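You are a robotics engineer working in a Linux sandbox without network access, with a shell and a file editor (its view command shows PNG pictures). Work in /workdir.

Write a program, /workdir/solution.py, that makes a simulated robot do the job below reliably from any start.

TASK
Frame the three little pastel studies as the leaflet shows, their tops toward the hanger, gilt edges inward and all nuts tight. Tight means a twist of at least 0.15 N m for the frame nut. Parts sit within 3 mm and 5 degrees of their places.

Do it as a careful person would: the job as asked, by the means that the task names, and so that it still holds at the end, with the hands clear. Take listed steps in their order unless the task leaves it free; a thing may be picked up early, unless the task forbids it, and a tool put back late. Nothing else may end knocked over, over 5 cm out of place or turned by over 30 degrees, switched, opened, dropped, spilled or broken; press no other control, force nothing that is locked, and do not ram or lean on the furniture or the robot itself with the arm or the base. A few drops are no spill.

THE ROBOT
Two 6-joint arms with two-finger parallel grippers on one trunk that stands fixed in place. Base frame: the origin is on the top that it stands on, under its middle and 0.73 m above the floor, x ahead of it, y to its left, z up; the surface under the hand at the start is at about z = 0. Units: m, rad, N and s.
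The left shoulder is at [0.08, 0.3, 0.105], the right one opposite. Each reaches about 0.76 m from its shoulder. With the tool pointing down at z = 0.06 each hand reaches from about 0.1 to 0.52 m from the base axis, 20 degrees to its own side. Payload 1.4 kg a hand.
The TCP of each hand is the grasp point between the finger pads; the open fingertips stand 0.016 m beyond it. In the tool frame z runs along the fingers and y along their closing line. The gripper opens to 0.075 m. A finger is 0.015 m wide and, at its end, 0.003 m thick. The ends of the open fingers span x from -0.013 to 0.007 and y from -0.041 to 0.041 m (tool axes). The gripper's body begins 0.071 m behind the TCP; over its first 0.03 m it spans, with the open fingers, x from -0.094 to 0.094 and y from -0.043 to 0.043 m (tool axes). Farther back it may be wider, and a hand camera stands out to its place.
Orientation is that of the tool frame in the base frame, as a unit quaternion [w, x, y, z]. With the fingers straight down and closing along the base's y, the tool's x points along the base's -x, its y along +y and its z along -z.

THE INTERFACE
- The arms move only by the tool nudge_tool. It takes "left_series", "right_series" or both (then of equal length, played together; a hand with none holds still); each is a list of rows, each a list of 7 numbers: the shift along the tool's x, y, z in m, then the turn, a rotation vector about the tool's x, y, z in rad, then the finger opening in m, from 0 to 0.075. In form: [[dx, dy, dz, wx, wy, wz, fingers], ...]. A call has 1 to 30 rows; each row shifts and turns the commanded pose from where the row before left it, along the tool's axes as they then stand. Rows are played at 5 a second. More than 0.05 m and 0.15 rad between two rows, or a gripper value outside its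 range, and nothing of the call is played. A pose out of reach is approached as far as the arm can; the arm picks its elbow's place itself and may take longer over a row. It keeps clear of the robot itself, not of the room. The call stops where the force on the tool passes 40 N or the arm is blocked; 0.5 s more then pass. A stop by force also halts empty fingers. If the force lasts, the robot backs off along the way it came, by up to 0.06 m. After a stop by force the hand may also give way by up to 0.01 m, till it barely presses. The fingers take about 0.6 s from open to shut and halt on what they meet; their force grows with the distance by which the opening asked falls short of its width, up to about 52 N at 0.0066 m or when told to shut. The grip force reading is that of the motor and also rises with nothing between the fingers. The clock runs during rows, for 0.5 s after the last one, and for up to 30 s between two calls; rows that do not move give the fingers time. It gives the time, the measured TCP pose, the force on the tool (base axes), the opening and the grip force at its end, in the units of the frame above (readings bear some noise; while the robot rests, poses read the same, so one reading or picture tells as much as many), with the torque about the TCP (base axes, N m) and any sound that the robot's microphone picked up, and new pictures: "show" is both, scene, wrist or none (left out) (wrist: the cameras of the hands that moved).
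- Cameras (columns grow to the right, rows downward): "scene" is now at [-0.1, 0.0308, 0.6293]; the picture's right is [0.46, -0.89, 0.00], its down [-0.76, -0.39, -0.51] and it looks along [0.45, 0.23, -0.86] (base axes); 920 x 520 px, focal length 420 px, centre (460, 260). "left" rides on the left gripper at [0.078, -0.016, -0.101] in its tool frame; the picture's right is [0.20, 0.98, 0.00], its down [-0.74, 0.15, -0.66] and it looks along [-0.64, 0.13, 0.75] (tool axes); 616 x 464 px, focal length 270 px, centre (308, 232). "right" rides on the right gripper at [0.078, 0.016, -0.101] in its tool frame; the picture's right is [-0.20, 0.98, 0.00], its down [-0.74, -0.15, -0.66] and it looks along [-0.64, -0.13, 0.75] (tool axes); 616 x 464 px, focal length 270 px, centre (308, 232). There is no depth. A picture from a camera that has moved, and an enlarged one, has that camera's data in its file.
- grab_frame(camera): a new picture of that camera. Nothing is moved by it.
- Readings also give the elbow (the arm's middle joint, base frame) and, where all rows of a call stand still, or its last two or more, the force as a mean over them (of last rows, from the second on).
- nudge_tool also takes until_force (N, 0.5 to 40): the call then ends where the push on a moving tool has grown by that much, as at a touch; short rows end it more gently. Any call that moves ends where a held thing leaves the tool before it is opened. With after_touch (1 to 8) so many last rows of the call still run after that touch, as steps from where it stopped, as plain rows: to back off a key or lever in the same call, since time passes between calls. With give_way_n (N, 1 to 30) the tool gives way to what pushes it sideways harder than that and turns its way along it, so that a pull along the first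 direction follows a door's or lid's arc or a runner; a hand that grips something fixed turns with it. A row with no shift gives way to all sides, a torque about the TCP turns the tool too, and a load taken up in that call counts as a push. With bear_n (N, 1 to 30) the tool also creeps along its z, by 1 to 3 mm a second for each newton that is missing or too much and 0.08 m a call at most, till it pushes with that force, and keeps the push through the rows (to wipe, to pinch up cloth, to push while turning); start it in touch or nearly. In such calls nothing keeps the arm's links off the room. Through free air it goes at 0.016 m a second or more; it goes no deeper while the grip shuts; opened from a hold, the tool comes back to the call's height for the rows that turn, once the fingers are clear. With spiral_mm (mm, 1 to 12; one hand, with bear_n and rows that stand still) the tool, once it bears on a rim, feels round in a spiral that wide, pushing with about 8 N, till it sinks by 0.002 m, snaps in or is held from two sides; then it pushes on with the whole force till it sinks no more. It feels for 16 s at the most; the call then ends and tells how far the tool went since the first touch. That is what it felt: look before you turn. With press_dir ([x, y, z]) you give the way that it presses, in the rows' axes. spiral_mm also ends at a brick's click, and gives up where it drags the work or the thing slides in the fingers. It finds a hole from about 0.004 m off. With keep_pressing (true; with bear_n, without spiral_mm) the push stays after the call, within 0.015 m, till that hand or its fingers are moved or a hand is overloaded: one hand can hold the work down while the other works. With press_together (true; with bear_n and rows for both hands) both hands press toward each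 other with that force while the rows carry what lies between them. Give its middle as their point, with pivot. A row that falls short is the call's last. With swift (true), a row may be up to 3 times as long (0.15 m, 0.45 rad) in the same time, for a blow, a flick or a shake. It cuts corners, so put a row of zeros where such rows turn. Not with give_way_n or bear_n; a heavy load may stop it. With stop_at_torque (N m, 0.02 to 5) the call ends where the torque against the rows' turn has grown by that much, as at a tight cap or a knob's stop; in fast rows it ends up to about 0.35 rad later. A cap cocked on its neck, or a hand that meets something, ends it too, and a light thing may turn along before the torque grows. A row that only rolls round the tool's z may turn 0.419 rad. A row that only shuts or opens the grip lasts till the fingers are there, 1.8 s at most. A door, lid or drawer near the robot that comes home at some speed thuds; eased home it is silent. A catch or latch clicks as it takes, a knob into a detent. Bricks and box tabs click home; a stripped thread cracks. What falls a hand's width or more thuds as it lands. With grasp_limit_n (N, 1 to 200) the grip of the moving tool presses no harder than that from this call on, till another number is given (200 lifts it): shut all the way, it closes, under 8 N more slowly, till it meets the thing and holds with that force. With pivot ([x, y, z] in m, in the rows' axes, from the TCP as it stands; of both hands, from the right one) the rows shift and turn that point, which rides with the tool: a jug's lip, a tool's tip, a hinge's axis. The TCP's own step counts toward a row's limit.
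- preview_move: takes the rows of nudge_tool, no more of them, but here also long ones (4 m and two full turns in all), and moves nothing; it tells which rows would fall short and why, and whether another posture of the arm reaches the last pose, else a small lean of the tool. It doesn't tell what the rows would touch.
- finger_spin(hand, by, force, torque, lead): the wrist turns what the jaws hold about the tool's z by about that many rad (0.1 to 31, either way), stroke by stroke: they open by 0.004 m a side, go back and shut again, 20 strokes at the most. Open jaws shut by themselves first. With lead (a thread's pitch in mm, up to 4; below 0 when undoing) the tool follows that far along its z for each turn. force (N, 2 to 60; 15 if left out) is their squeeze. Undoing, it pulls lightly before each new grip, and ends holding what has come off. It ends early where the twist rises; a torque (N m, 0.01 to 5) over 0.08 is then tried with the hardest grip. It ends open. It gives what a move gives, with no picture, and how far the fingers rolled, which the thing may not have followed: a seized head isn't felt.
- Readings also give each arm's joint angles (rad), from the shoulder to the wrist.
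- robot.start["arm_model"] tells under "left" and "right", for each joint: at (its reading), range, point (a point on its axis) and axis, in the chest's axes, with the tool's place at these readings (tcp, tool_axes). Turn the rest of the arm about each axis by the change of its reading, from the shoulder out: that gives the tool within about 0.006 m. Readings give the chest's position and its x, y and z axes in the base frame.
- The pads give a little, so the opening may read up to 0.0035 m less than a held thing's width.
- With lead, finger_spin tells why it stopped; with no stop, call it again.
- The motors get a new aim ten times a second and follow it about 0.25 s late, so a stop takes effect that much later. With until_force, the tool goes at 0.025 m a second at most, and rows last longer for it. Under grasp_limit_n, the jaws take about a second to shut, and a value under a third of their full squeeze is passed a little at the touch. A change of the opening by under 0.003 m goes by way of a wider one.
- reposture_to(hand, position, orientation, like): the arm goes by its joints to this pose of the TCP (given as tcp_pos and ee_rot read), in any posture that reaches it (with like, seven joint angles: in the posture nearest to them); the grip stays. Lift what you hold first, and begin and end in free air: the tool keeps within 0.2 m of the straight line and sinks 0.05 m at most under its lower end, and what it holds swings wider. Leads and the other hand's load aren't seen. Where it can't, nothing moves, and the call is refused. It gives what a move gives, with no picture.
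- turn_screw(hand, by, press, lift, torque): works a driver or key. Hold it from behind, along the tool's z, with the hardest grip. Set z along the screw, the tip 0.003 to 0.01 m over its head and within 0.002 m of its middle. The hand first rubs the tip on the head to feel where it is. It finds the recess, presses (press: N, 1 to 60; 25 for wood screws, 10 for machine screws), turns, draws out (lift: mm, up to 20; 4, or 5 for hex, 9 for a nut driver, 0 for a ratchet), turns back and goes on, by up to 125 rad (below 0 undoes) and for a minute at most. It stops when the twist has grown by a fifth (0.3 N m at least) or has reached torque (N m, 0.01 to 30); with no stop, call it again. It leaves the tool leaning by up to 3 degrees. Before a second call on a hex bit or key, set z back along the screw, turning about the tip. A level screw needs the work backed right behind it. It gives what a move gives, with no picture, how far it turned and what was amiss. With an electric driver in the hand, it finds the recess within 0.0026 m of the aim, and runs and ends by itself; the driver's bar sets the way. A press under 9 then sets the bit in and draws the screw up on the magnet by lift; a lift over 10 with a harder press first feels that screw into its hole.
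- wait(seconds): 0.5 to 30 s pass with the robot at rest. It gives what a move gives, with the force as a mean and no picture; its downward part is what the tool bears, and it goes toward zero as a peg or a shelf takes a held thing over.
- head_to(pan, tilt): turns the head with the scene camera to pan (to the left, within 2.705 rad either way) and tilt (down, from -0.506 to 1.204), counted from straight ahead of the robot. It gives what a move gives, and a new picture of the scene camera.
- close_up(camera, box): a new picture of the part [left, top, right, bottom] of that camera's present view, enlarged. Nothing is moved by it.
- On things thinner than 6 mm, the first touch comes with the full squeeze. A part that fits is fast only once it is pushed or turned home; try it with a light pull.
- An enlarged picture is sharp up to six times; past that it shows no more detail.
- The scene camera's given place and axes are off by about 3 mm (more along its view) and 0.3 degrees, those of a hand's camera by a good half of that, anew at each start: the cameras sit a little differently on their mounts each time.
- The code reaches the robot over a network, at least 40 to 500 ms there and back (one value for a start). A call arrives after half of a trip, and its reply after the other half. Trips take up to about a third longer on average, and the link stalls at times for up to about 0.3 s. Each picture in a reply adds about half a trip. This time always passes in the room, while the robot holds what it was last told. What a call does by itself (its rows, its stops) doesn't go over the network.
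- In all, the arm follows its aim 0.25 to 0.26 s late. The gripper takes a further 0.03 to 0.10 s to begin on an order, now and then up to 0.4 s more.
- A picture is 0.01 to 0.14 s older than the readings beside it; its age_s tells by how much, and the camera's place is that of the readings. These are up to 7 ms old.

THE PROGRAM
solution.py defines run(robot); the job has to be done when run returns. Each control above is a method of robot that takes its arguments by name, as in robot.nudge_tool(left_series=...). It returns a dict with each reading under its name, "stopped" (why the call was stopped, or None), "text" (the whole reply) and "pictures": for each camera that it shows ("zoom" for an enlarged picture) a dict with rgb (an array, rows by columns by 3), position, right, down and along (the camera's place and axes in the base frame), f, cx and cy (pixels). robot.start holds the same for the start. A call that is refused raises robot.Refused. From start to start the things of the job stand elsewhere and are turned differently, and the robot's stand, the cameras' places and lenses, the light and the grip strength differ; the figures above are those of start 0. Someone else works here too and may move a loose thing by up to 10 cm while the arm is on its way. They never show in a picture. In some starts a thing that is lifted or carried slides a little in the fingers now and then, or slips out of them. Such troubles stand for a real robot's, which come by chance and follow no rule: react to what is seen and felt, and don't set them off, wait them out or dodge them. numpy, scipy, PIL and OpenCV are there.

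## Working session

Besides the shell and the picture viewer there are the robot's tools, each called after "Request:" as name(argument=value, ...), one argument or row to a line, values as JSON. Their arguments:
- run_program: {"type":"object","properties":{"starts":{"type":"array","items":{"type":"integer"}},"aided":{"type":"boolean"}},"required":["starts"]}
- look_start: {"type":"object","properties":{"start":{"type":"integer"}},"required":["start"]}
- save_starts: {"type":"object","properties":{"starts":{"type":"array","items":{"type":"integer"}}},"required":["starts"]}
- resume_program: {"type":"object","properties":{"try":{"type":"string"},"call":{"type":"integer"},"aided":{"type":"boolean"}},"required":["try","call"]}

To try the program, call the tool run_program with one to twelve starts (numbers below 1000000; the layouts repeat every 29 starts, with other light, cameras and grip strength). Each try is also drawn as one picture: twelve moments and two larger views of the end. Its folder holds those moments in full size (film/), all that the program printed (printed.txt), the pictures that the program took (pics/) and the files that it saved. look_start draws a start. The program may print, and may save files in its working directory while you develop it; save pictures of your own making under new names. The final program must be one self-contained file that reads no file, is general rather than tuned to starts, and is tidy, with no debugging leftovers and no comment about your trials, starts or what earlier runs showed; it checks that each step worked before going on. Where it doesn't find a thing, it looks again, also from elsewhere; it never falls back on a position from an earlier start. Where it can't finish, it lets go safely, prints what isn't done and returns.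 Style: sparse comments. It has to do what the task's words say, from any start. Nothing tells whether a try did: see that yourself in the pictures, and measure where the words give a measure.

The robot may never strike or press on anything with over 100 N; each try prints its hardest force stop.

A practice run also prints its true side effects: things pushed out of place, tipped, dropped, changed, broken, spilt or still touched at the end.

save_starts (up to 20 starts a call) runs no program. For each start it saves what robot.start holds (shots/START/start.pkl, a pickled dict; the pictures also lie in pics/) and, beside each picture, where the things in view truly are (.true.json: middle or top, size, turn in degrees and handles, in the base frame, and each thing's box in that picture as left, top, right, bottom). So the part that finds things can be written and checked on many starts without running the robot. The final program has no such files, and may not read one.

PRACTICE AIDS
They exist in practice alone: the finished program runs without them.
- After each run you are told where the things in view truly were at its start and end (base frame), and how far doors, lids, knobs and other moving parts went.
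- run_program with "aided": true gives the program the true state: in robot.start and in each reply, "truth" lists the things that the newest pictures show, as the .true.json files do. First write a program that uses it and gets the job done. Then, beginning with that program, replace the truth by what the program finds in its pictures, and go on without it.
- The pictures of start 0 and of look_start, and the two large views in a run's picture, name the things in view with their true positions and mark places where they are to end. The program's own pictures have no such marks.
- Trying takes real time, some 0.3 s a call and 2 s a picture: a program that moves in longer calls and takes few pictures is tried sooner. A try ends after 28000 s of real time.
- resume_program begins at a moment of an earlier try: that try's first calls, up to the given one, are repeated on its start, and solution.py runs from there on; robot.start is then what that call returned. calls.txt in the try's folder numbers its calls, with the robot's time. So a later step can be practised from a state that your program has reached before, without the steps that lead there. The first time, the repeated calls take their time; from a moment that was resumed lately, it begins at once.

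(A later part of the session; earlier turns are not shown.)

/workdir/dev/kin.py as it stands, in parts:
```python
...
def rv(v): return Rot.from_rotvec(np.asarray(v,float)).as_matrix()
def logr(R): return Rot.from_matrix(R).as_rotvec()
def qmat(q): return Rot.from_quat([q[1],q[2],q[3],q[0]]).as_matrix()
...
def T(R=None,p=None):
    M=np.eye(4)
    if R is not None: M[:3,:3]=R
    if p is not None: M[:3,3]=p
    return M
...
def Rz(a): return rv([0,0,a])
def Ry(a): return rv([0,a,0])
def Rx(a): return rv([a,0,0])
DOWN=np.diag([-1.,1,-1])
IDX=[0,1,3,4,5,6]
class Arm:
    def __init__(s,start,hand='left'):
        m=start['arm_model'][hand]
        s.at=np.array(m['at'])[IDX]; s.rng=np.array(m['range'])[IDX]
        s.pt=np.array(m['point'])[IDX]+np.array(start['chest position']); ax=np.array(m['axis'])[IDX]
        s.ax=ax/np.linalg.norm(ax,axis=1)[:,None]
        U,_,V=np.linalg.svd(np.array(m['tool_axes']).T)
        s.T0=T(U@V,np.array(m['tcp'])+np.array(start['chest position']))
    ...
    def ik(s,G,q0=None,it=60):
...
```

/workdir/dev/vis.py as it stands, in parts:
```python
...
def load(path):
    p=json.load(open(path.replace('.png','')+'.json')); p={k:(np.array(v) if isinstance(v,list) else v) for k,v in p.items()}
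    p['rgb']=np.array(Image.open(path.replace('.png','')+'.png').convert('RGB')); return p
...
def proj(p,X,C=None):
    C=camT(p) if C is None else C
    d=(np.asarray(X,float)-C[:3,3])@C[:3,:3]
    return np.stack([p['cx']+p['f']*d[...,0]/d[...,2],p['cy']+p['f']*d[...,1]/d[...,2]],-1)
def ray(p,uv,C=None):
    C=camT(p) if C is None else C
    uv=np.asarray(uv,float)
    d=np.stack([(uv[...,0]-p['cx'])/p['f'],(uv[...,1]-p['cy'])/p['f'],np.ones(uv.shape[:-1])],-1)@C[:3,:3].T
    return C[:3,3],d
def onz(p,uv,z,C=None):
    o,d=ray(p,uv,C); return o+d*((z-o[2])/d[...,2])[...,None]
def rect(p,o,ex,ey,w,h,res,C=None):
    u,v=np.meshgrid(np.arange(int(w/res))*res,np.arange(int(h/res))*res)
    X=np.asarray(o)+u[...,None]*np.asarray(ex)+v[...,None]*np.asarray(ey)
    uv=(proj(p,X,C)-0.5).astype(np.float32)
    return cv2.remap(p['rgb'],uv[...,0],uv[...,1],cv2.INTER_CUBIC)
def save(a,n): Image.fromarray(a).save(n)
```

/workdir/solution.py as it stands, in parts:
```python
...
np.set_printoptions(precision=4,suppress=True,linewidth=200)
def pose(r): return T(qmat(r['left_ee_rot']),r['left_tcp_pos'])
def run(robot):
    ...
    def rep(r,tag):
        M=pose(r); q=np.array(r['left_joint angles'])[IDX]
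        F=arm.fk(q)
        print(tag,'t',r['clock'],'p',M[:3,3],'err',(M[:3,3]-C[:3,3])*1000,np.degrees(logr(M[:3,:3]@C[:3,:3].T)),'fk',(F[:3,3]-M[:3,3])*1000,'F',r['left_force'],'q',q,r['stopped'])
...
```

View /tmp/a.png

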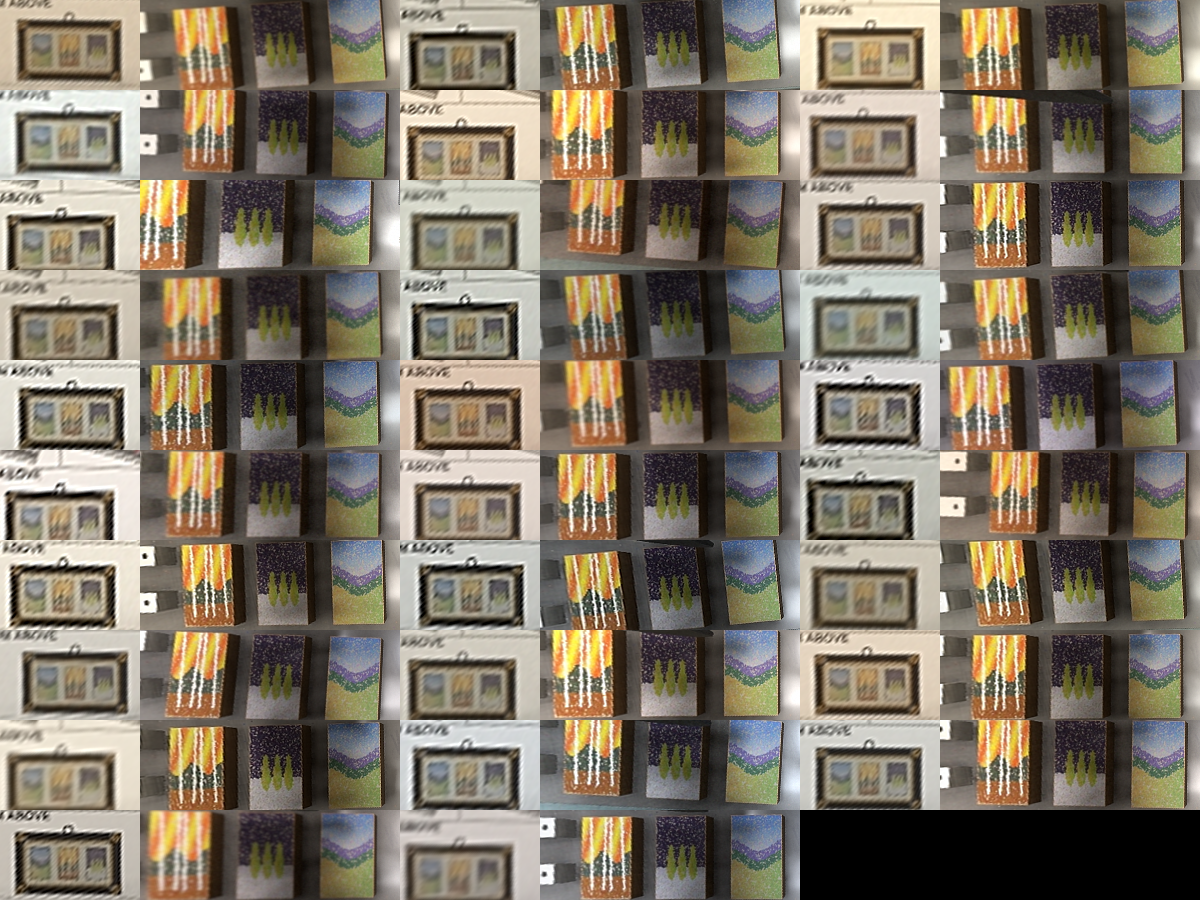

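```bash
cd /workdir; cat > dev/mv.py <<'EOF'
from kin import *
np.set_printoptions(precision=4,suppress=True,linewidth=200)
def pose(r,h='left'): return T(qmat(r[h+'_ee_rot']),r[h+'_tcp_pos'])
def ori(yaw=0,pitch=0,roll=0):
    return Rz(np.radians(yaw))@Ry(-np.radians(pitch))@Rx(np.radians(roll))@DOWN
class Mv:
    def __init__(s,robot,h='left'):
        s.robot=robot; s.h=h; s.arm=Arm(robot.start,h) if 'arm_model' in robot.start else None
        s.r=robot.start; s.C=pose(s.r,h); s.w=s.r[h+'_grip_width']; s.w=min(s.w,0.075)
    def rep(s,tag):
        r=s.r; M=pose(r,s.h)
        extra=[l for l in r['text'].split('\n') if not l.startswith(('left_','right_','clock','chest','head','left joints','right joints'))]
        print(tag,'t',r['clock'],'p',M[:3,3],'err',((M[:3,3]-s.C[:3,3])*1000).round(1),np.degrees(logr(M[:3,:3]@s.C[:3,:3].T)).round(1),'F',r[s.h+'_force'],'w',r[s.h+'_grip_width'],r[s.h+'_grip_force'],'q',np.array(r[s.h+'_joint angles'])[IDX],r['stopped'],extra)
    def go(s,G,w=None,step=0.03,tag='go',still=0,**kw):
        if w is not None: s.w=w
        C=s.C
        d=G[:3,3]-C[:3,3]; a=logr(C[:3,:3].T@G[:3,:3])
        n=int(max(np.linalg.norm(d)/step,np.linalg.norm(a)/0.12))+1
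        rows=[]
        for i in range(n):
            R=C[:3,:3]@rv(a*i/n)
            rows.append([float(x) for x in [*(R.T@d/n),*(a/n),s.w]])
        rows+=[[0,0,0,0,0,0,s.w]]*still
        s.r=s.robot.nudge_tool(**{s.h+'_series':rows},**kw)
        s.C=G.copy(); s.rep(tag)
        if s.r['stopped'] or 'out of reach' in s.r['text']: s.C=pose(s.r,s.h)
        return s.r
    def by(s,d,**kw):
        G=s.C.copy(); G[:3,3]+=d; return s.go(G,**kw)
EOF
cd dev; cat > t_a.py <<'EOF'
from mv import *
import pickle
st=pickle.load(open('../shots/0/start.pkl','rb')); arm=Arm(st)
def ok(G):
    for q0 in [arm.at]:
        q,e=arm.ik(G,q0)
        if e<1e-3 and q[2]>0.25: return True
    return False
for z in [0.02,0.06,0.1,0.14]:
  for yaw in [0,90,115]:
    out=[]
    for t in [0,10,20,30]:
        R=Ry(-np.radians(t))@ori(yaw)
        xs=[x for x in np.arange(0.1,0.8,0.01) if ok(T(R,[x,0.3,z]))]
        out.append('%d:[%.2f,%.2f]'%(t,min(xs),max(xs)) if xs else '-')
    print(z,yaw,out)
EOF
time python3 t_a.py
```

```text
0.02 0 ['0:[0.10,0.52]', '10:[0.10,0.56]', '20:[0.10,0.61]', '30:[0.12,0.65]']
0.02 90 ['0:[0.10,0.56]', '10:[0.10,0.61]', '20:[0.10,0.65]', '30:[0.10,0.69]']
0.02 115 ['0:[0.10,0.58]', '10:[0.10,0.63]', '20:[0.10,0.67]', '30:[0.10,0.71]']
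0.06 0 ['0:[0.10,0.50]', '10:[0.10,0.55]', '20:[0.10,0.59]', '30:[0.10,0.64]']
0.06 90 ['0:[0.10,0.54]', '10:[0.10,0.59]', '20:[0.12,0.64]', '30:[0.14,0.68]']
0.06 115 ['0:[0.10,0.56]', '10:[0.11,0.61]', '20:[0.13,0.66]', '30:[0.15,0.70]']
0.1 0 ['0:[0.10,0.47]', '10:[0.10,0.53]', '20:[0.10,0.58]', '30:[0.10,0.62]']
0.1 90 ['0:[0.13,0.51]', '10:[0.13,0.57]', '20:[0.14,0.62]', '30:[0.15,0.67]']
0.1 115 ['0:[0.15,0.53]', '10:[0.14,0.60]', '20:[0.15,0.64]', '30:[0.17,0.69]']
0.14 0 ['0:[0.15,0.42]', '10:[0.13,0.50]', '20:[0.12,0.55]', '30:[0.11,0.60]']
0.14 90 ['0:[0.18,0.46]', '10:[0.16,0.54]', '20:[0.16,0.60]', '30:[0.17,0.65]']
0.14 115 ['0:[0.20,0.48]', '10:[0.18,0.57]', '20:[0.17,0.62]', '30:[0.18,0.67]']
real	0m12.641s
user	0m12.712s
sys	0m0.044s
```

```bash
cd /workdir; cat > solution.py <<'EOF'
import sys; sys.path.insert(0,'/workdir/dev')
from mv import *
from vis import proj
def run(robot):
    m=Mv(robot)
    def zoom(p,cam,X,w):
        c=proj(p,X); H,W=p['rgb'].shape[:2]; h=w*H/W
        c=np.clip(c,[w,h],[W-w,H-h])
        return robot.close_up(camera=cam,box=[int(c[0]-w),int(c[1]-h),int(c[0]+w),int(c[1]+h)])
    m.go(T(ori(0),[0.40,0.297,0.14]))
    r=m.go(T(ori(0),[0.36,0.2,0.11]),show='wrist'); p=r['pictures']['left']
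    print(r['truth'])
    zoom(p,'left',[0.376,0.225,0.05],90)
    zoom(p,'left',[0.322,0.265,0.02],90)
    r=m.go(T(ori(0),[0.40,0.16,0.11]),show='wrist'); p=r['pictures']['left']
    zoom(p,'left',[0.40,0.16,0.02],150)
    r=m.go(T(ori(0),[0.27,0.27,0.09]),show='wrist'); p=r['pictures']['left']
    zoom(p,'left',[0.25,0.3,0.02],120)
    r=m.go(T(ori(0),[0.25,0.10,0.09]),show='wrist'); p=r['pictures']['left']
    zoom(p,'left',[0.21,0.08,0.02],120)
    m.go(T(ori(0),[0.3,0.3,0.12]))
    m.go(T(ori(30),[0.25,0.5,0.12]))
    r=robot.head_to(pan=0.25,tilt=0.85); p=r['pictures']['scene']
    for X in [[0.376,0.16,0.03],[0.5,0.16,0.03],[0.626,0.16,0.03],[0.75,0.05,0.03],[0.73,0.28,0.02],[0.46,0.3,0.02],[0.3,0.24,0.02],[0.3,0.06,0.02],[0.18,0.24,0.02],[0.18,0.07,0.02]]:
        zoom(p,'scene',X,77)
    m.go(T(ori(0),[0.376,0.3,0.12]))
    r=m.go(T(ori(0),[0.376,0.224,0.10]),show='wrist')
    r=m.go(T(ori(0),[0.376,0.224,0.055]),show='wrist')
    r=m.by([0,0,0],w=0.0,still=3,show='both',grasp_limit_n=20)
    for k in range(4):
        r=m.by([0.003,0,0],still=2)
    for k in range(6):
        r=m.by([-0.003,0,0],still=2)
    r=m.by([0,0,0],w=0.075,still=3,show='both')
    m.by([0,0,0.05])
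EOF
```

```text
(no output)
```

Request:
run_program(
  starts=[0],
  aided=true,
)

```text
start 0: the program ran to its end; ended at 55 s after 39 calls; force stops 0; side effects: none; picture: runs/006_start0/film.png
truly, at the start (base frame, m): frame back middle [0.501, 0.146, 0.039], turned -179.0 degrees; little hill study middle [0.386, 0.298, 0.017], turned -179.0 degrees; little birch study middle [0.542, 0.3, 0.017], turned -179.0 degrees; little pear study middle [0.464, 0.299, 0.017], turned -179.0 degrees; long spacer middle [0.729, 0.319, 0.018], turned -179.0 degrees; short spacer middle [0.21, 0.074, 0.018], turned -89.0 degrees; long moulding middle [0.322, 0.14, 0.016], turned -89.0 degrees; short moulding middle [0.208, 0.244, 0.016], turned -89.0 degrees; long spacer middle [0.73, 0.271, 0.018], turned -179.0 degrees; short spacer middle [0.155, 0.073, 0.018], turned -89.0 degrees; long moulding middle [0.266, 0.14, 0.016], turned -89.0 degrees; short moulding middle [0.153, 0.243, 0.016], turned -89.0 degrees; glazing sheet middle [0.753, 0.046, 0.036], turned -89.0 degrees; frame nut middle [0.746, 0.221, 0.016], turned -179.0 degrees; frame nut middle [0.686, 0.22, 0.016], turned -179.0 degrees; frame nut middle [0.319, 0.315, 0.016], turned -179.0 degrees
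truly, at the end (base frame, m): frame back middle [0.504, 0.146, 0.039], turned -180.0 degrees; little hill study middle [0.386, 0.298, 0.017], turned -179.0 degrees; little birch study middle [0.542, 0.3, 0.017], turned -179.0 degrees; little pear study middle [0.464, 0.299, 0.017], turned -179.0 degrees; short spacer middle [0.21, 0.074, 0.018], turned -89.0 degrees; long moulding middle [0.322, 0.14, 0.016], turned -89.0 degrees; short moulding middle [0.208, 0.244, 0.016], turned -89.0 degrees; long spacer middle [0.73, 0.271, 0.018], turned -179.0 degrees; short spacer middle [0.155, 0.073, 0.018], turned -89.0 degrees; long moulding middle [0.266, 0.14, 0.016], turned -89.0 degrees; short moulding middle [0.153, 0.243, 0.016], turned -89.0 degrees; glazing sheet middle [0.753, 0.046, 0.036], turned -89.0 degrees; frame nut middle [0.746, 0.221, 0.016], turned -179.0 degrees; frame nut middle [0.686, 0.22, 0.016], turned -179.0 degrees; frame nut middle [0.319, 0.315, 0.016], turned -179.0 degrees; frame nut middle [0.263, 0.315, 0.016], turned -179.0 degrees
168  1.66   1.311  1.573 -0.246] None []
go t 26.6 p [0.3767 0.3003 0.1191] err [ 0.7  0.3 -0.9] [-0.1 -0.2  0. ] F [-0.7, 0.4, -1.0] w 0.075 0.1 q [-0.002  0.339  1.45   1.349  1.569 -0.002] None []
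go t 28.1 p [0.3756 0.2231 0.1016] err [-0.4 -0.9  1.6] [-0.2  0.2  0.1] F [-4.5, 2.4, -2.0] w 0.075 0.0 q [0.208 0.374 1.475 1.297 1.566 0.209] None []
go t 29.6 p [0.3774 0.2232 0.059 ] err [ 1.4 -0.8  4. ] [-0.3 -0.1  0.2] F [0.6, -0.5, 3.5] w 0.075 0.1 q [0.206 0.394 1.613 1.131 1.566 0.209] None []
go t 35.1 p [0.377  0.2234 0.0571] err [ 1.  -0.6  2.1] [-0.3  0.   0.1] F [-0.8, 0.9, -0.1] w 0.0047 22.2 q [0.206 0.394 1.621 1.126 1.566 0.208] None []
go t 37.0 p [0.3774 0.2237 0.0568] err [-1.6 -0.3  1.8] [-0.2  0.3  0.1] F [-3.5, 0.5, -0.3] w 0.0047 22.1 q [0.206 0.401 1.614 1.131 1.566 0.208] None []
go t 38.5 p [0.3775 0.2242 0.057 ] err [-4.5  0.2  2. ] [-0.2  0.8  0.1] F [-3.6, 0.5, 0.2] w 0.0047 22.0 q [0.204 0.41  1.604 1.141 1.566 0.206] None []
go t 40.0 p [0.3787 0.2245 0.0571] err [-6.3  0.5  2.1] [-0.1  1.3  0.1] F [-4.8, 1.5, 0.2] w 0.0047 22.8 q [0.202 0.422 1.587 1.154 1.564 0.204] None []
go t 41.5 p [0.3806 0.2243 0.0568] err [-7.4  0.3  1.8] [-0.1  1.3  0.1] F [-5.1, 0.0, 0.3] w 0.0047 22.2 q [0.201 0.431 1.574 1.159 1.564 0.202] None []
go t 43.0 p [0.3805 0.224  0.0569] err [-4.5  0.   1.9] [-0.1  1.3  0.1] F [2.1, -0.1, 1.0] w 0.0047 23.0 q [0.202 0.431 1.574 1.159 1.564 0.202] None []
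go t 44.5 p [0.3802 0.2236 0.0571] err [-1.8 -0.4  2.1] [-0.2  0.8  0. ] F [3.0, -0.3, 1.6] w 0.0047 22.2 q [0.202 0.421 1.588 1.145 1.564 0.204] None []
go t 46.0 p [0.3798 0.2234 0.0571] err [ 0.8 -0.6  2.1] [-0.5  0.1  0. ] F [2.1, -0.3, 1.2] w 0.0047 22.2 q [0.204 0.407 1.604 1.131 1.564 0.204] None []
go t 47.5 p [0.3795 0.2235 0.0569] err [ 3.5 -0.5  1.9] [-0.5 -0.5 -0.1] F [2.9, 0.8, 1.7] w 0.0047 21.7 q [0.204 0.398 1.616 1.119 1.564 0.204] None []
go t 49.0 p [0.379  0.2235 0.0569] err [ 6.  -0.5  1.9] [-0.7 -1.1 -0.1] F [3.5, -1.0, 1.2] w 0.0047 22.0 q [0.204 0.384 1.634 1.103 1.564 0.204] None []
go t 50.5 p [0.3783 0.2233 0.0571] err [ 8.3 -0.7  2.1] [-0.8 -1.8 -0.1] F [4.1, 0.3, 2.3] w 0.0047 21.7 q [0.206 0.372 1.649 1.089 1.564 0.204] None []
go t 52.7 p [0.3728 0.224  0.0557] err [2.8 0.  0.7] [-0.2 -0.6 -0.1] F [1.2, 0.3, 0.6] w 0.075 0.0 q [0.209 0.372 1.658 1.101 1.569 0.208] None []
go t 54.5 p [0.3686 0.2255 0.1005] err [-1.4  1.5 -4.5] [-0.1  0.3  0. ] F [-4.1, 0.7, -3.3] w 0.075 0.1 q [0.208 0.347 1.513 1.286 1.569 0.208] None []
```

```bash
cd /workdir; cat > dev/mont.py <<'EOF'
import sys,glob
from PIL import Image, ImageDraw
def mont(files,out,cols=2,w=616):
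    ims=[Image.open(f).convert('RGB') for f in files]
    ims=[i.resize((w,int(i.height*w/i.width)),Image.LANCZOS) if i.width!=w else i for i in ims]
    h=max(i.height for i in ims); rows=(len(ims)+cols-1)//cols
    M=Image.new('RGB',(w*cols,h*rows))
    for k,(i,f) in enumerate(zip(ims,files)):
        ImageDraw.Draw(i).text((3,3),f.split('/')[-1],fill=(255,0,255)); M.paste(i,(k%cols*w,k//cols*h))
    M.save(out)
if __name__=='__main__':
    run=glob.glob('/workdir/runs/%s_*'%sys.argv[1])[0] if '_' not in sys.argv[1] else '/workdir/runs/'+sys.argv[1]
    cols=int(sys.argv[2]); w=int(sys.argv[3])
    fs=[]
    for n in sys.argv[4:]:
        fs+=sorted(glob.glob(run+'/pics/%s*.png'%n)) or sorted(glob.glob(run+'/%s*'%n))
    mont(fs,'/tmp/m.png',cols,w)
EOF
ls runs/006_start0/pics/*.png | xargs -n1 basename | tr '\n' ' '; grep -m1 "^\[" runs/006_start0/printed.txt | cut -c1-600; python3 dev/mont.py 006 2 616 002 003 004 008 006 010
```

```text
000_left.png 000_right.png 000_scene.png 002_left.png 003_zoom.png 004_zoom.png 005_left.png 007_zoom.png 008_left.png 009_zoom.png 010_left.png 012_zoom.png 016_scene.png 017_zoom.png 018_zoom.png 019_zoom.png 020_zoom.png 021_zoom.png 022_zoom.png 023_zoom.png 024_zoom.png 025_zoom.png 027_zoom.png 029_left.png 030_left.png 032_left.png 032_scene.png 045_left.png 045_scene.png [{'name': 'frame back', 'centre': [0.501, 0.146, 0.039], 'size': [0.27, 0.179, 0.06], 'yaw': -179.0, 'tilt': 0, 'foot_top_z': [0.009, 0.069]}, {'name': 'little hill study', 'centre': [0.386, 0.298, 0.017], 'size': [0.052, 0.085, 0.015], 'yaw': -179.0, 'tilt': 0, 'foot_top_z': [0.009, 0.024]}, {'name': 'little birch study', 'centre': [0.542, 0.3, 0.017], 'size': [0.052, 0.085, 0.015], 'yaw': -179.0, 'tilt': 0, 'foot_top_z': [0.009, 0.024]}, {'name': 'little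 pear study', 'centre': [0.464, 0.299, 0.017], 'size': [0.052, 0.085, 0.015], 'yaw': -179.0, 'tilt': 0, 'foot_top_z': [0.009, 0.024]}, {'nam
```

View /tmp/m.png

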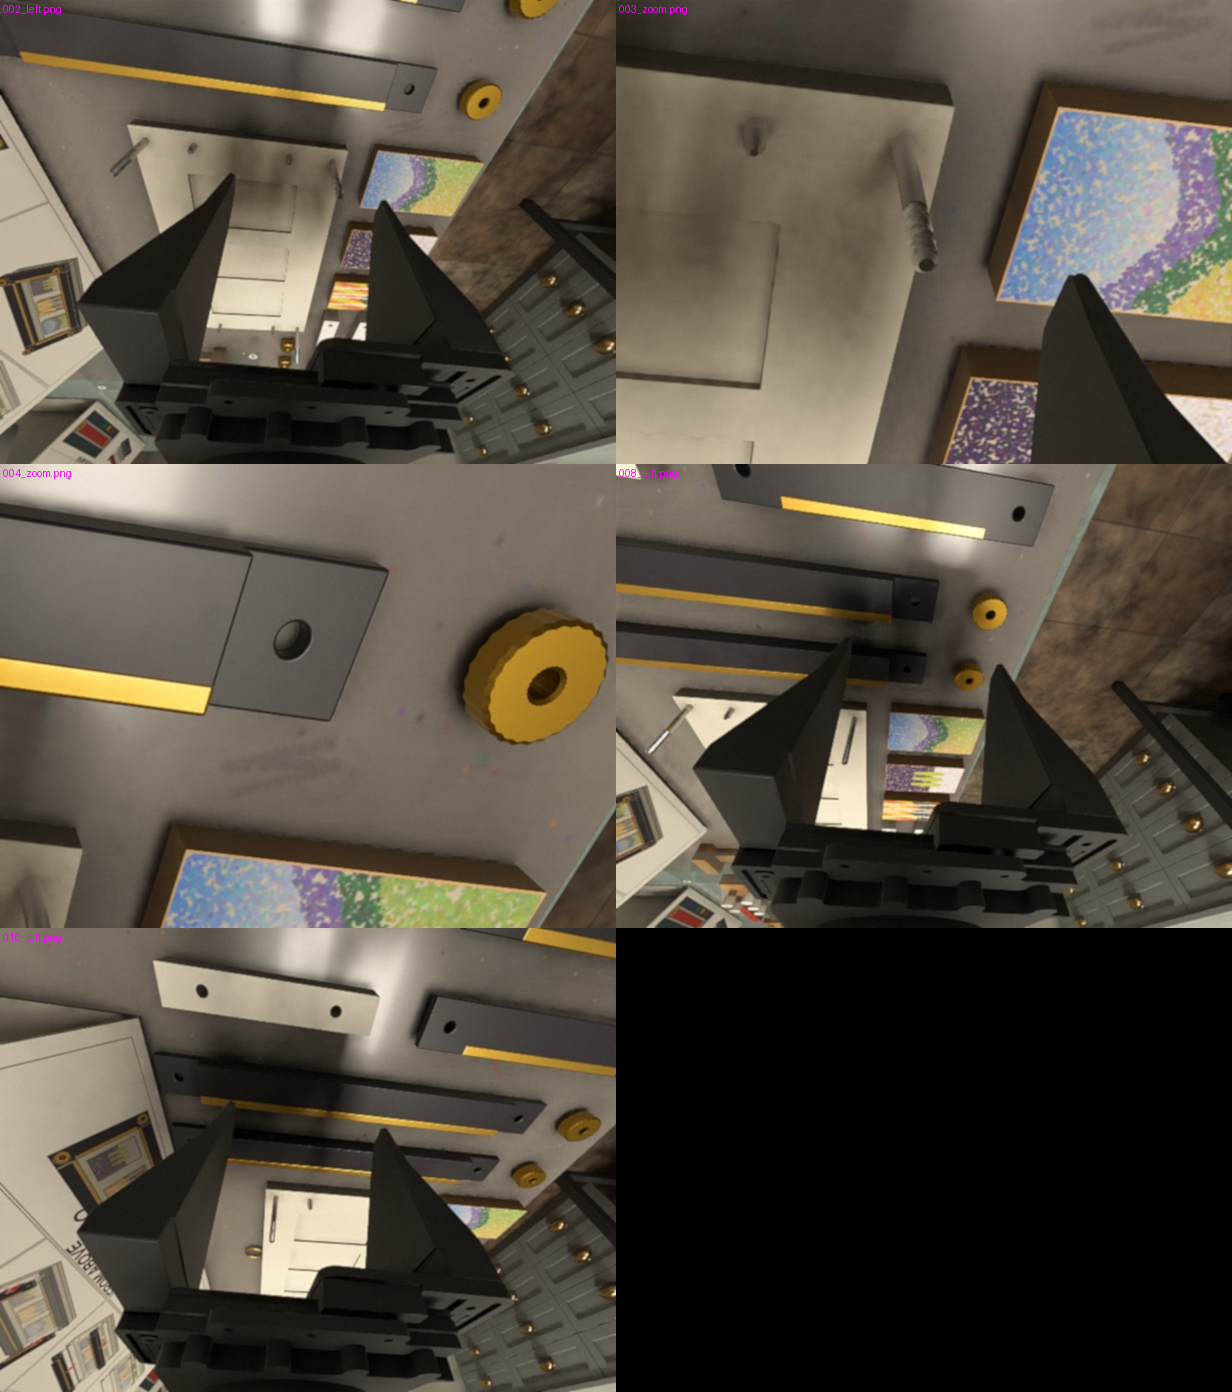

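```bash
cd /workdir; python3 dev/mont.py 006 2 920 017 019 020 023 025 032_scene
```

```text
(no output)
```

View /tmp/m.png

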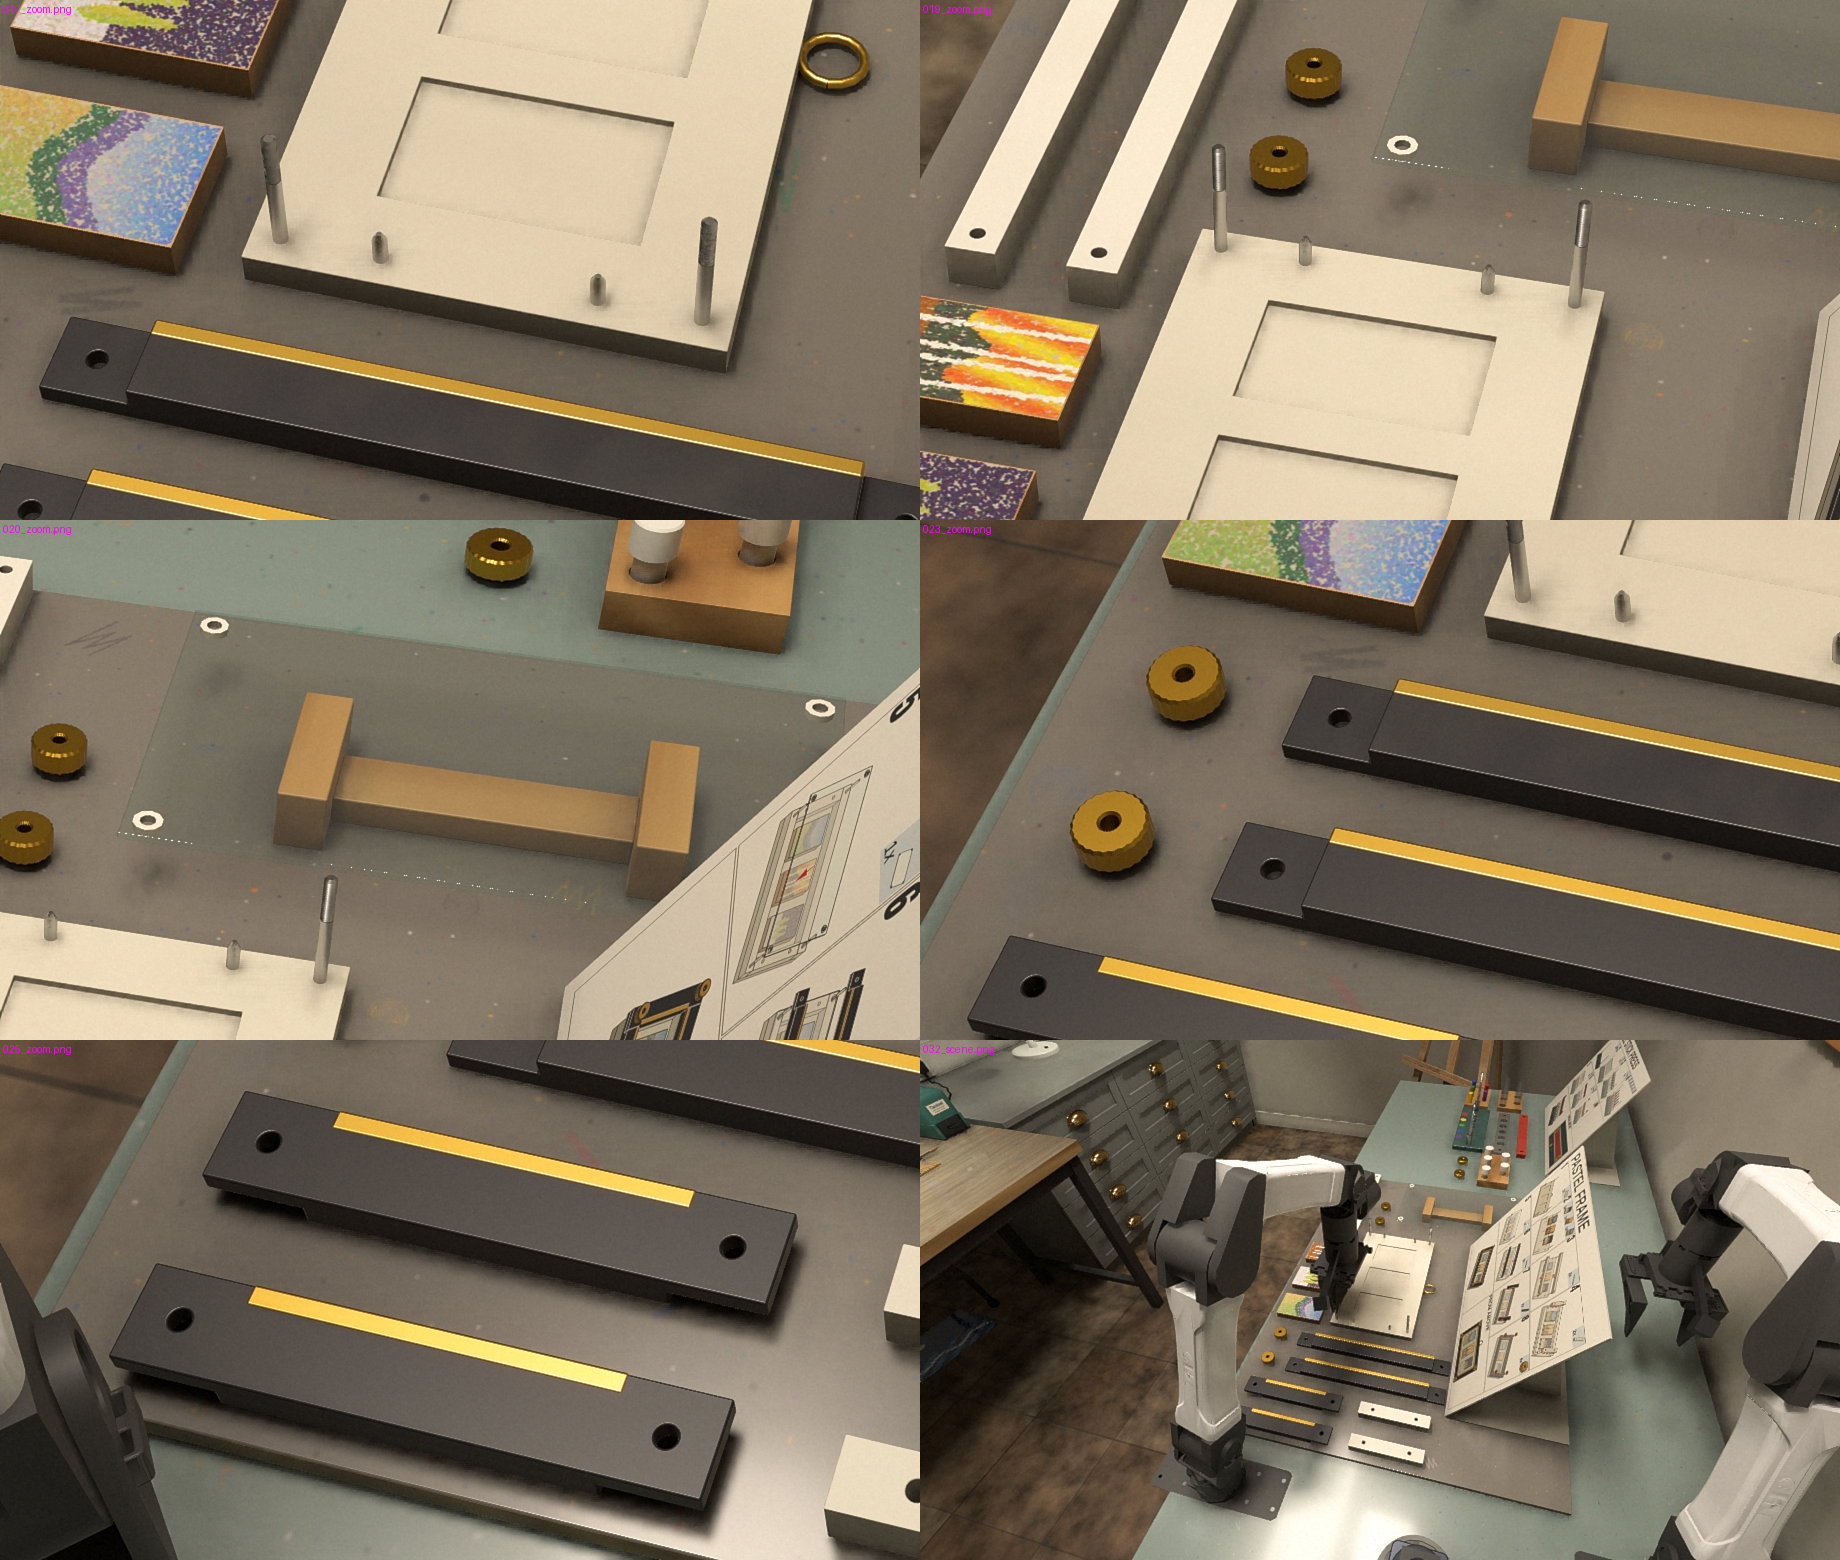

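```bash
cd /workdir/dev; cat > t_a.py <<'EOF'
from vis import *
L=lambda n:load('../runs/006_start0/pics/%s_zoom'%n)
def W(p,uv,z): return onz(p,uv,z)[:2]*1000
def hz(p,top,base,z):
    B=onz(p,base,z); o,d=ray(p,top); t=((B-o)[:2]@d[:2])/(d[:2]@d[:2]); return (o+t*d)[2]*1000
a=L('017'); b=L('019'); c=L('020'); d=L('023'); e=L('025')
print('board top',hz(a,[243,258],[245,276],0.009),hz(a,[728,351],[726,371],0.009))
z=0.021
P={'NL':W(a,[243,258],z),'NR':W(a,[728,351],z),'FL':W(b,[1202-920,229],z),'FR':W(b,[1604-920,292],z)}
cen=np.mean(list(P.values()),0); ex=(P['FL']+P['FR']-P['NL']-P['NR']); ex/=np.linalg.norm(ex); ey=np.array([-ex[1],ex[0]])
print(cen,np.degrees(np.arctan2(ex[1],ex[0])))
F=lambda v:np.array([(v-cen)@ex,(v-cen)@ey]).round(1)
for k,v in P.items(): print(k,F(v))
for n,p,uv in [('stud',a,[280,239]),('stud',a,[703,319]),('stud',b,[1220-920,247]),('stud',b,[1575-920,303]),('pin',a,[380,259]),('pin',a,[598,301]),('pin',b,[1305-920,261]),('pin',b,[1487-920,289]),
  ('pk',a,[422,77]),('pk',a,[674,122]),('pk',a,[377,195]),('pk',a,[640,244]),('pk',b,[1269-920,300]),('pk',b,[1497-920,337]),('pk',b,[1233-920,396]),('pk',b,[1470-920,435]),('pk',b,[1219-920,436]),('pk',b,[1458-920,476])]:
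    print(n,F(W(p,uv,z)))
print('ring',F(W(a,[835,60],0.012)),F(W(a,[870,64],0.012)))
print('stud h',hz(a,[268,138],[280,239],z),hz(a,[709,220],[703,319],z),'pin',hz(a,[379,233],[380,259],z))
print('sheet',[F(W(c,[u,v-520],0.038)) for u,v in [(214,625),(820,708),(147,820),(119,831),(163,820),(155,820)]])
print('rest',[F(W(c,[u,v-520],0.035)) for u,v in [(308,692),(353,698),(279,794),(328,800),(651,741),(699,746),(689,853)]])
print('lspacer',[F(W(b,[u-920,v],0.027)) for u,v in [(945,246),(998,254),(977,233),(985,233),(1066,266),(1118,273)]])
print('lmould top',[F(W(d,[u-920,v-520],0.023)) for u,v in [(1400,680),(1394,692),(1370,750)]],'lap',[F(W(d,[u-920,v-520],0.016)) for u,v in [(1313,676),(1283,743),(1339,717),(1350,718)]])
print('smould',[F(W(e,[u,v-1040],0.023)) for u,v in [(245,1092),(203,1172),(797,1214),(769,1303),(339,1113),(333,1127),(694,1191),(268,1141),(281,1142),(732,1246)]], hz(e,[203,1172-1040],[205,1183-1040],0.016))
print('nut',[F(W(d,[u-920,v-520],0.023)) for u,v in [(1110,821),(1122,822),(1149,826),(1184,673)]],[F(W(b,[u-920,v],0.023)) for u,v in [(1314,63),(1279,152)]])
s=load('../runs/006_start0/pics/027_zoom')
save(rect(s,[0.25,0.15,0.027],[0,-1,0],[-1,0,0],0.15,0.12,0.0002),'/tmp/m.png')
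EOF
python3 t_a.py
```

```text
board top 18.237637694137334 19.469052262242826
[504.2665 153.4215] 0.5689892892856125
NL [-135.3   77.7]
NR [-134.8  -77.7]
FL [134.9  77.9]
FR [135.1 -77.9]
stud [-125.2   68.7]
stud [-124.6  -67.9]
stud [126.2  68.5]
stud [126.4 -68.4]
pin [-125.5   35.6]
pin [-125.4  -34.9]
pin [125.9  35.1]
pin [126.4 -35. ]
pk [-47.4  43.4]
pk [-47.1 -42.9]
pk [-100.5   43.8]
pk [-100.2  -42.8]
pk [101.   43.1]
pk [100.9 -43.5]
pk [47.4 43.3]
pk [ 47.8 -43.4]
pk [26.3 43. ]
pk [ 26.6 -43.2]
ring [  1.5 -89.6] [   2.5 -101.5]
stud h 69.85735421043171 69.39068556950068 pin 34.02886916819514
sheet [array([318.5,   9.7]), array([ 318.6, -240.9]), array([182.3,  10.1]), array([173.1,  19.2]), array([183.8,   4.1]), array([183.1,   7.1])]
rest [array([284.7, -36.3]), array([284.9, -54.9]), array([214.5, -36.3]), array([215.3, -55.7]), array([ 284.1, -176. ]), array([ 285.3, -195. ]), array([ 215.4, -195.6])]
lspacer [array([ 95.3, 167.9]), array([ 95.6, 147. ]), array([105.5, 158.5]), array([106.2, 155.5]), array([ 95.1, 120. ]), array([ 95.8, 100. ])]
lmould top [array([-166.6,   95. ]), array([-171.4,   95.2]), array([-193.6,   95. ])] lap [array([-166.8,  124.4]), array([-192.9,  124.2]), array([-179.7,  111. ]), array([-179.3,  107.6])]
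smould [array([-278.8,  172.5]), array([-305.1,  172.8]), array([-278.6,    8.9]), array([-305.6,    8.5]), array([-278.8,  143.8]), array([-283.4,  143.6]), array([-278.5,   38.5]), array([-291.8,  159.4]), array([-291.3,  155.7]), array([-292. ,   23.2])] 21.38466060220012
nut [array([-235.8,  160.7]), array([-235.3,  157.1]), array([-234.7,  148.9]), array([-179.8,  160.7])] [array([245.8,  59.6]), array([185.5,  59.7])]
```

View /tmp/m.png

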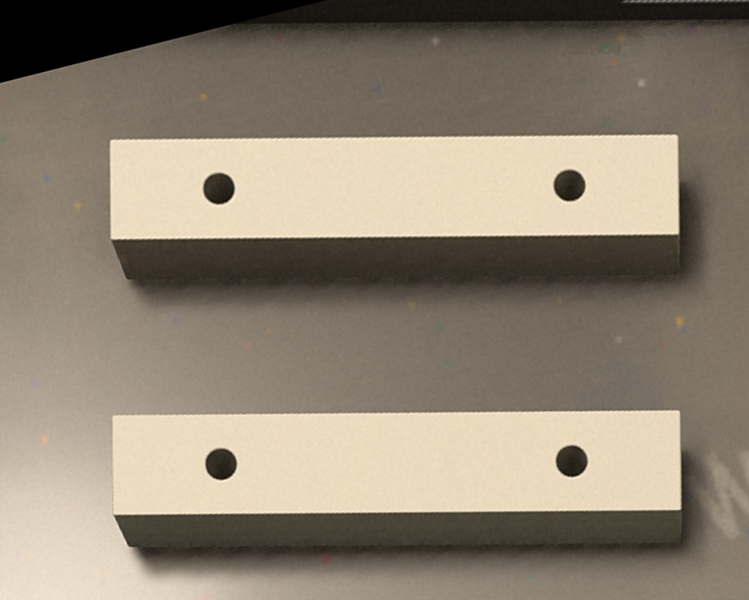

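```bash
cd /workdir; ls -la --time-style=full-iso runs/006_start0/pics/*.png | awk '{print $7,$9}' | sed -n '1p;4,8p;$p'; ls -la --time-style=full-iso runs/006_start0/ | awk '{print $7,$9}'; cat > solution.py <<'EOF'
import sys; sys.path.insert(0,'/workdir/dev')
from mv import *
from vis import proj
import pickle, time
def run(robot):
    m=Mv(robot); log=[]
    t0=time.time()
    def zoom(p,cam,X,w):
        c=proj(p,X); H,W=p['rgb'].shape[:2]; h=w*H/W
        c=np.clip(c,[w,h],[W-w,H-h])
        return robot.close_up(camera=cam,box=[int(c[0]-w),int(c[1]-h),int(c[0]+w),int(c[1]+h)])
    m.go(T(ori(0),[0.37,0.297,0.14]))
    m.go(T(ori(30),[0.25,0.5,0.12]))
    r=robot.head_to(pan=0.25,tilt=0.85); p=r['pictures']['scene']; log.append(r)
    k=p['f']/420
    for X,w in [([0.49,0.19,0.03],110),([0.73,0.15,0.02],110),([0.25,0.17,0.02],170)]:
        log.append(zoom(p,'scene',X,w*k))
    m.go(T(ori(0),[0.37,0.297,0.13]))
    for (yaw,pitch,roll),X in [((0,0,0),[0.40,0.25,0.10]),((0,0,0),[0.46,0.16,0.095]),((0,0,0),[0.40,0.16,0.06]),((0,0,0),[0.40,0.16,0.10]),((0,20,0),[0.55,0.16,0.10]),((0,28,0),[0.61,0.29,0.08]),
            ((0,0,0),[0.42,0.25,0.11]),((60,0,0),[0.42,0.25,0.10]),((90,0,0),[0.45,0.29,0.07]),((90,0,12),[0.55,0.25,0.10]),((90,0,0),[0.32,0.2,0.10]),((90,0,0),[0.22,0.24,0.07]),((0,0,0),[0.28,0.2,0.10]),
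            ((-90,0,0),[0.21,0.10,0.07]),((-90,0,0),[0.32,0.15,0.07]),((-90,0,0),[0.32,0.15,0.10]),((-90,0,0),[0.45,0.15,0.10]),((-90,0,0),[0.45,0.28,0.10]),((-45,0,0),[0.42,0.25,0.10]),((0,0,0),[0.40,0.25,0.10])]:
        R=Ry(-np.radians(roll))@ori(yaw,pitch)
        q,e=m.arm.ik(T(R,X))
        if e>1e-3: print('unreach',yaw,X); continue
        log.append(m.go(T(R,X),show='wrist',still=1))
    m.go(T(ori(0),[0.37,0.297,0.13]))
    m.go(T(ori(30),[0.25,0.5,0.12]))
    for w in [0.075,0.052,0.02,0.0]:
        r=m.by([0,0,0],w=w,still=4,show='both'); log.append(r)
    log.append(zoom(r['pictures']['scene'],'scene',[0.25,0.5,0.17],90))
    pickle.dump((robot.start,log),open('log.pkl','wb'))
    print('real',time.time()-t0)
EOF
```

```text
00:00:00.000000000 runs/006_start0/pics/000_left.png
00:00:00.000000000 runs/006_start0/pics/002_left.png
00:00:00.000000000 runs/006_start0/pics/003_zoom.png
00:00:00.000000000 runs/006_start0/pics/004_zoom.png
00:00:00.000000000 runs/006_start0/pics/005_left.png
00:00:00.000000000 runs/006_start0/pics/007_zoom.png
00:00:00.000000000 runs/006_start0/pics/045_scene.png
 
12:09:24.950358816 .
12:08:12.130356154 ..
00:00:00.000000000 calls.txt
12:09:24.926358815 film
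00:00:00.000000000 film.png
12:09:14.245789468 pics
12:09:15.074358455 printed.txt
12:08:12.136404700 solution.py
```

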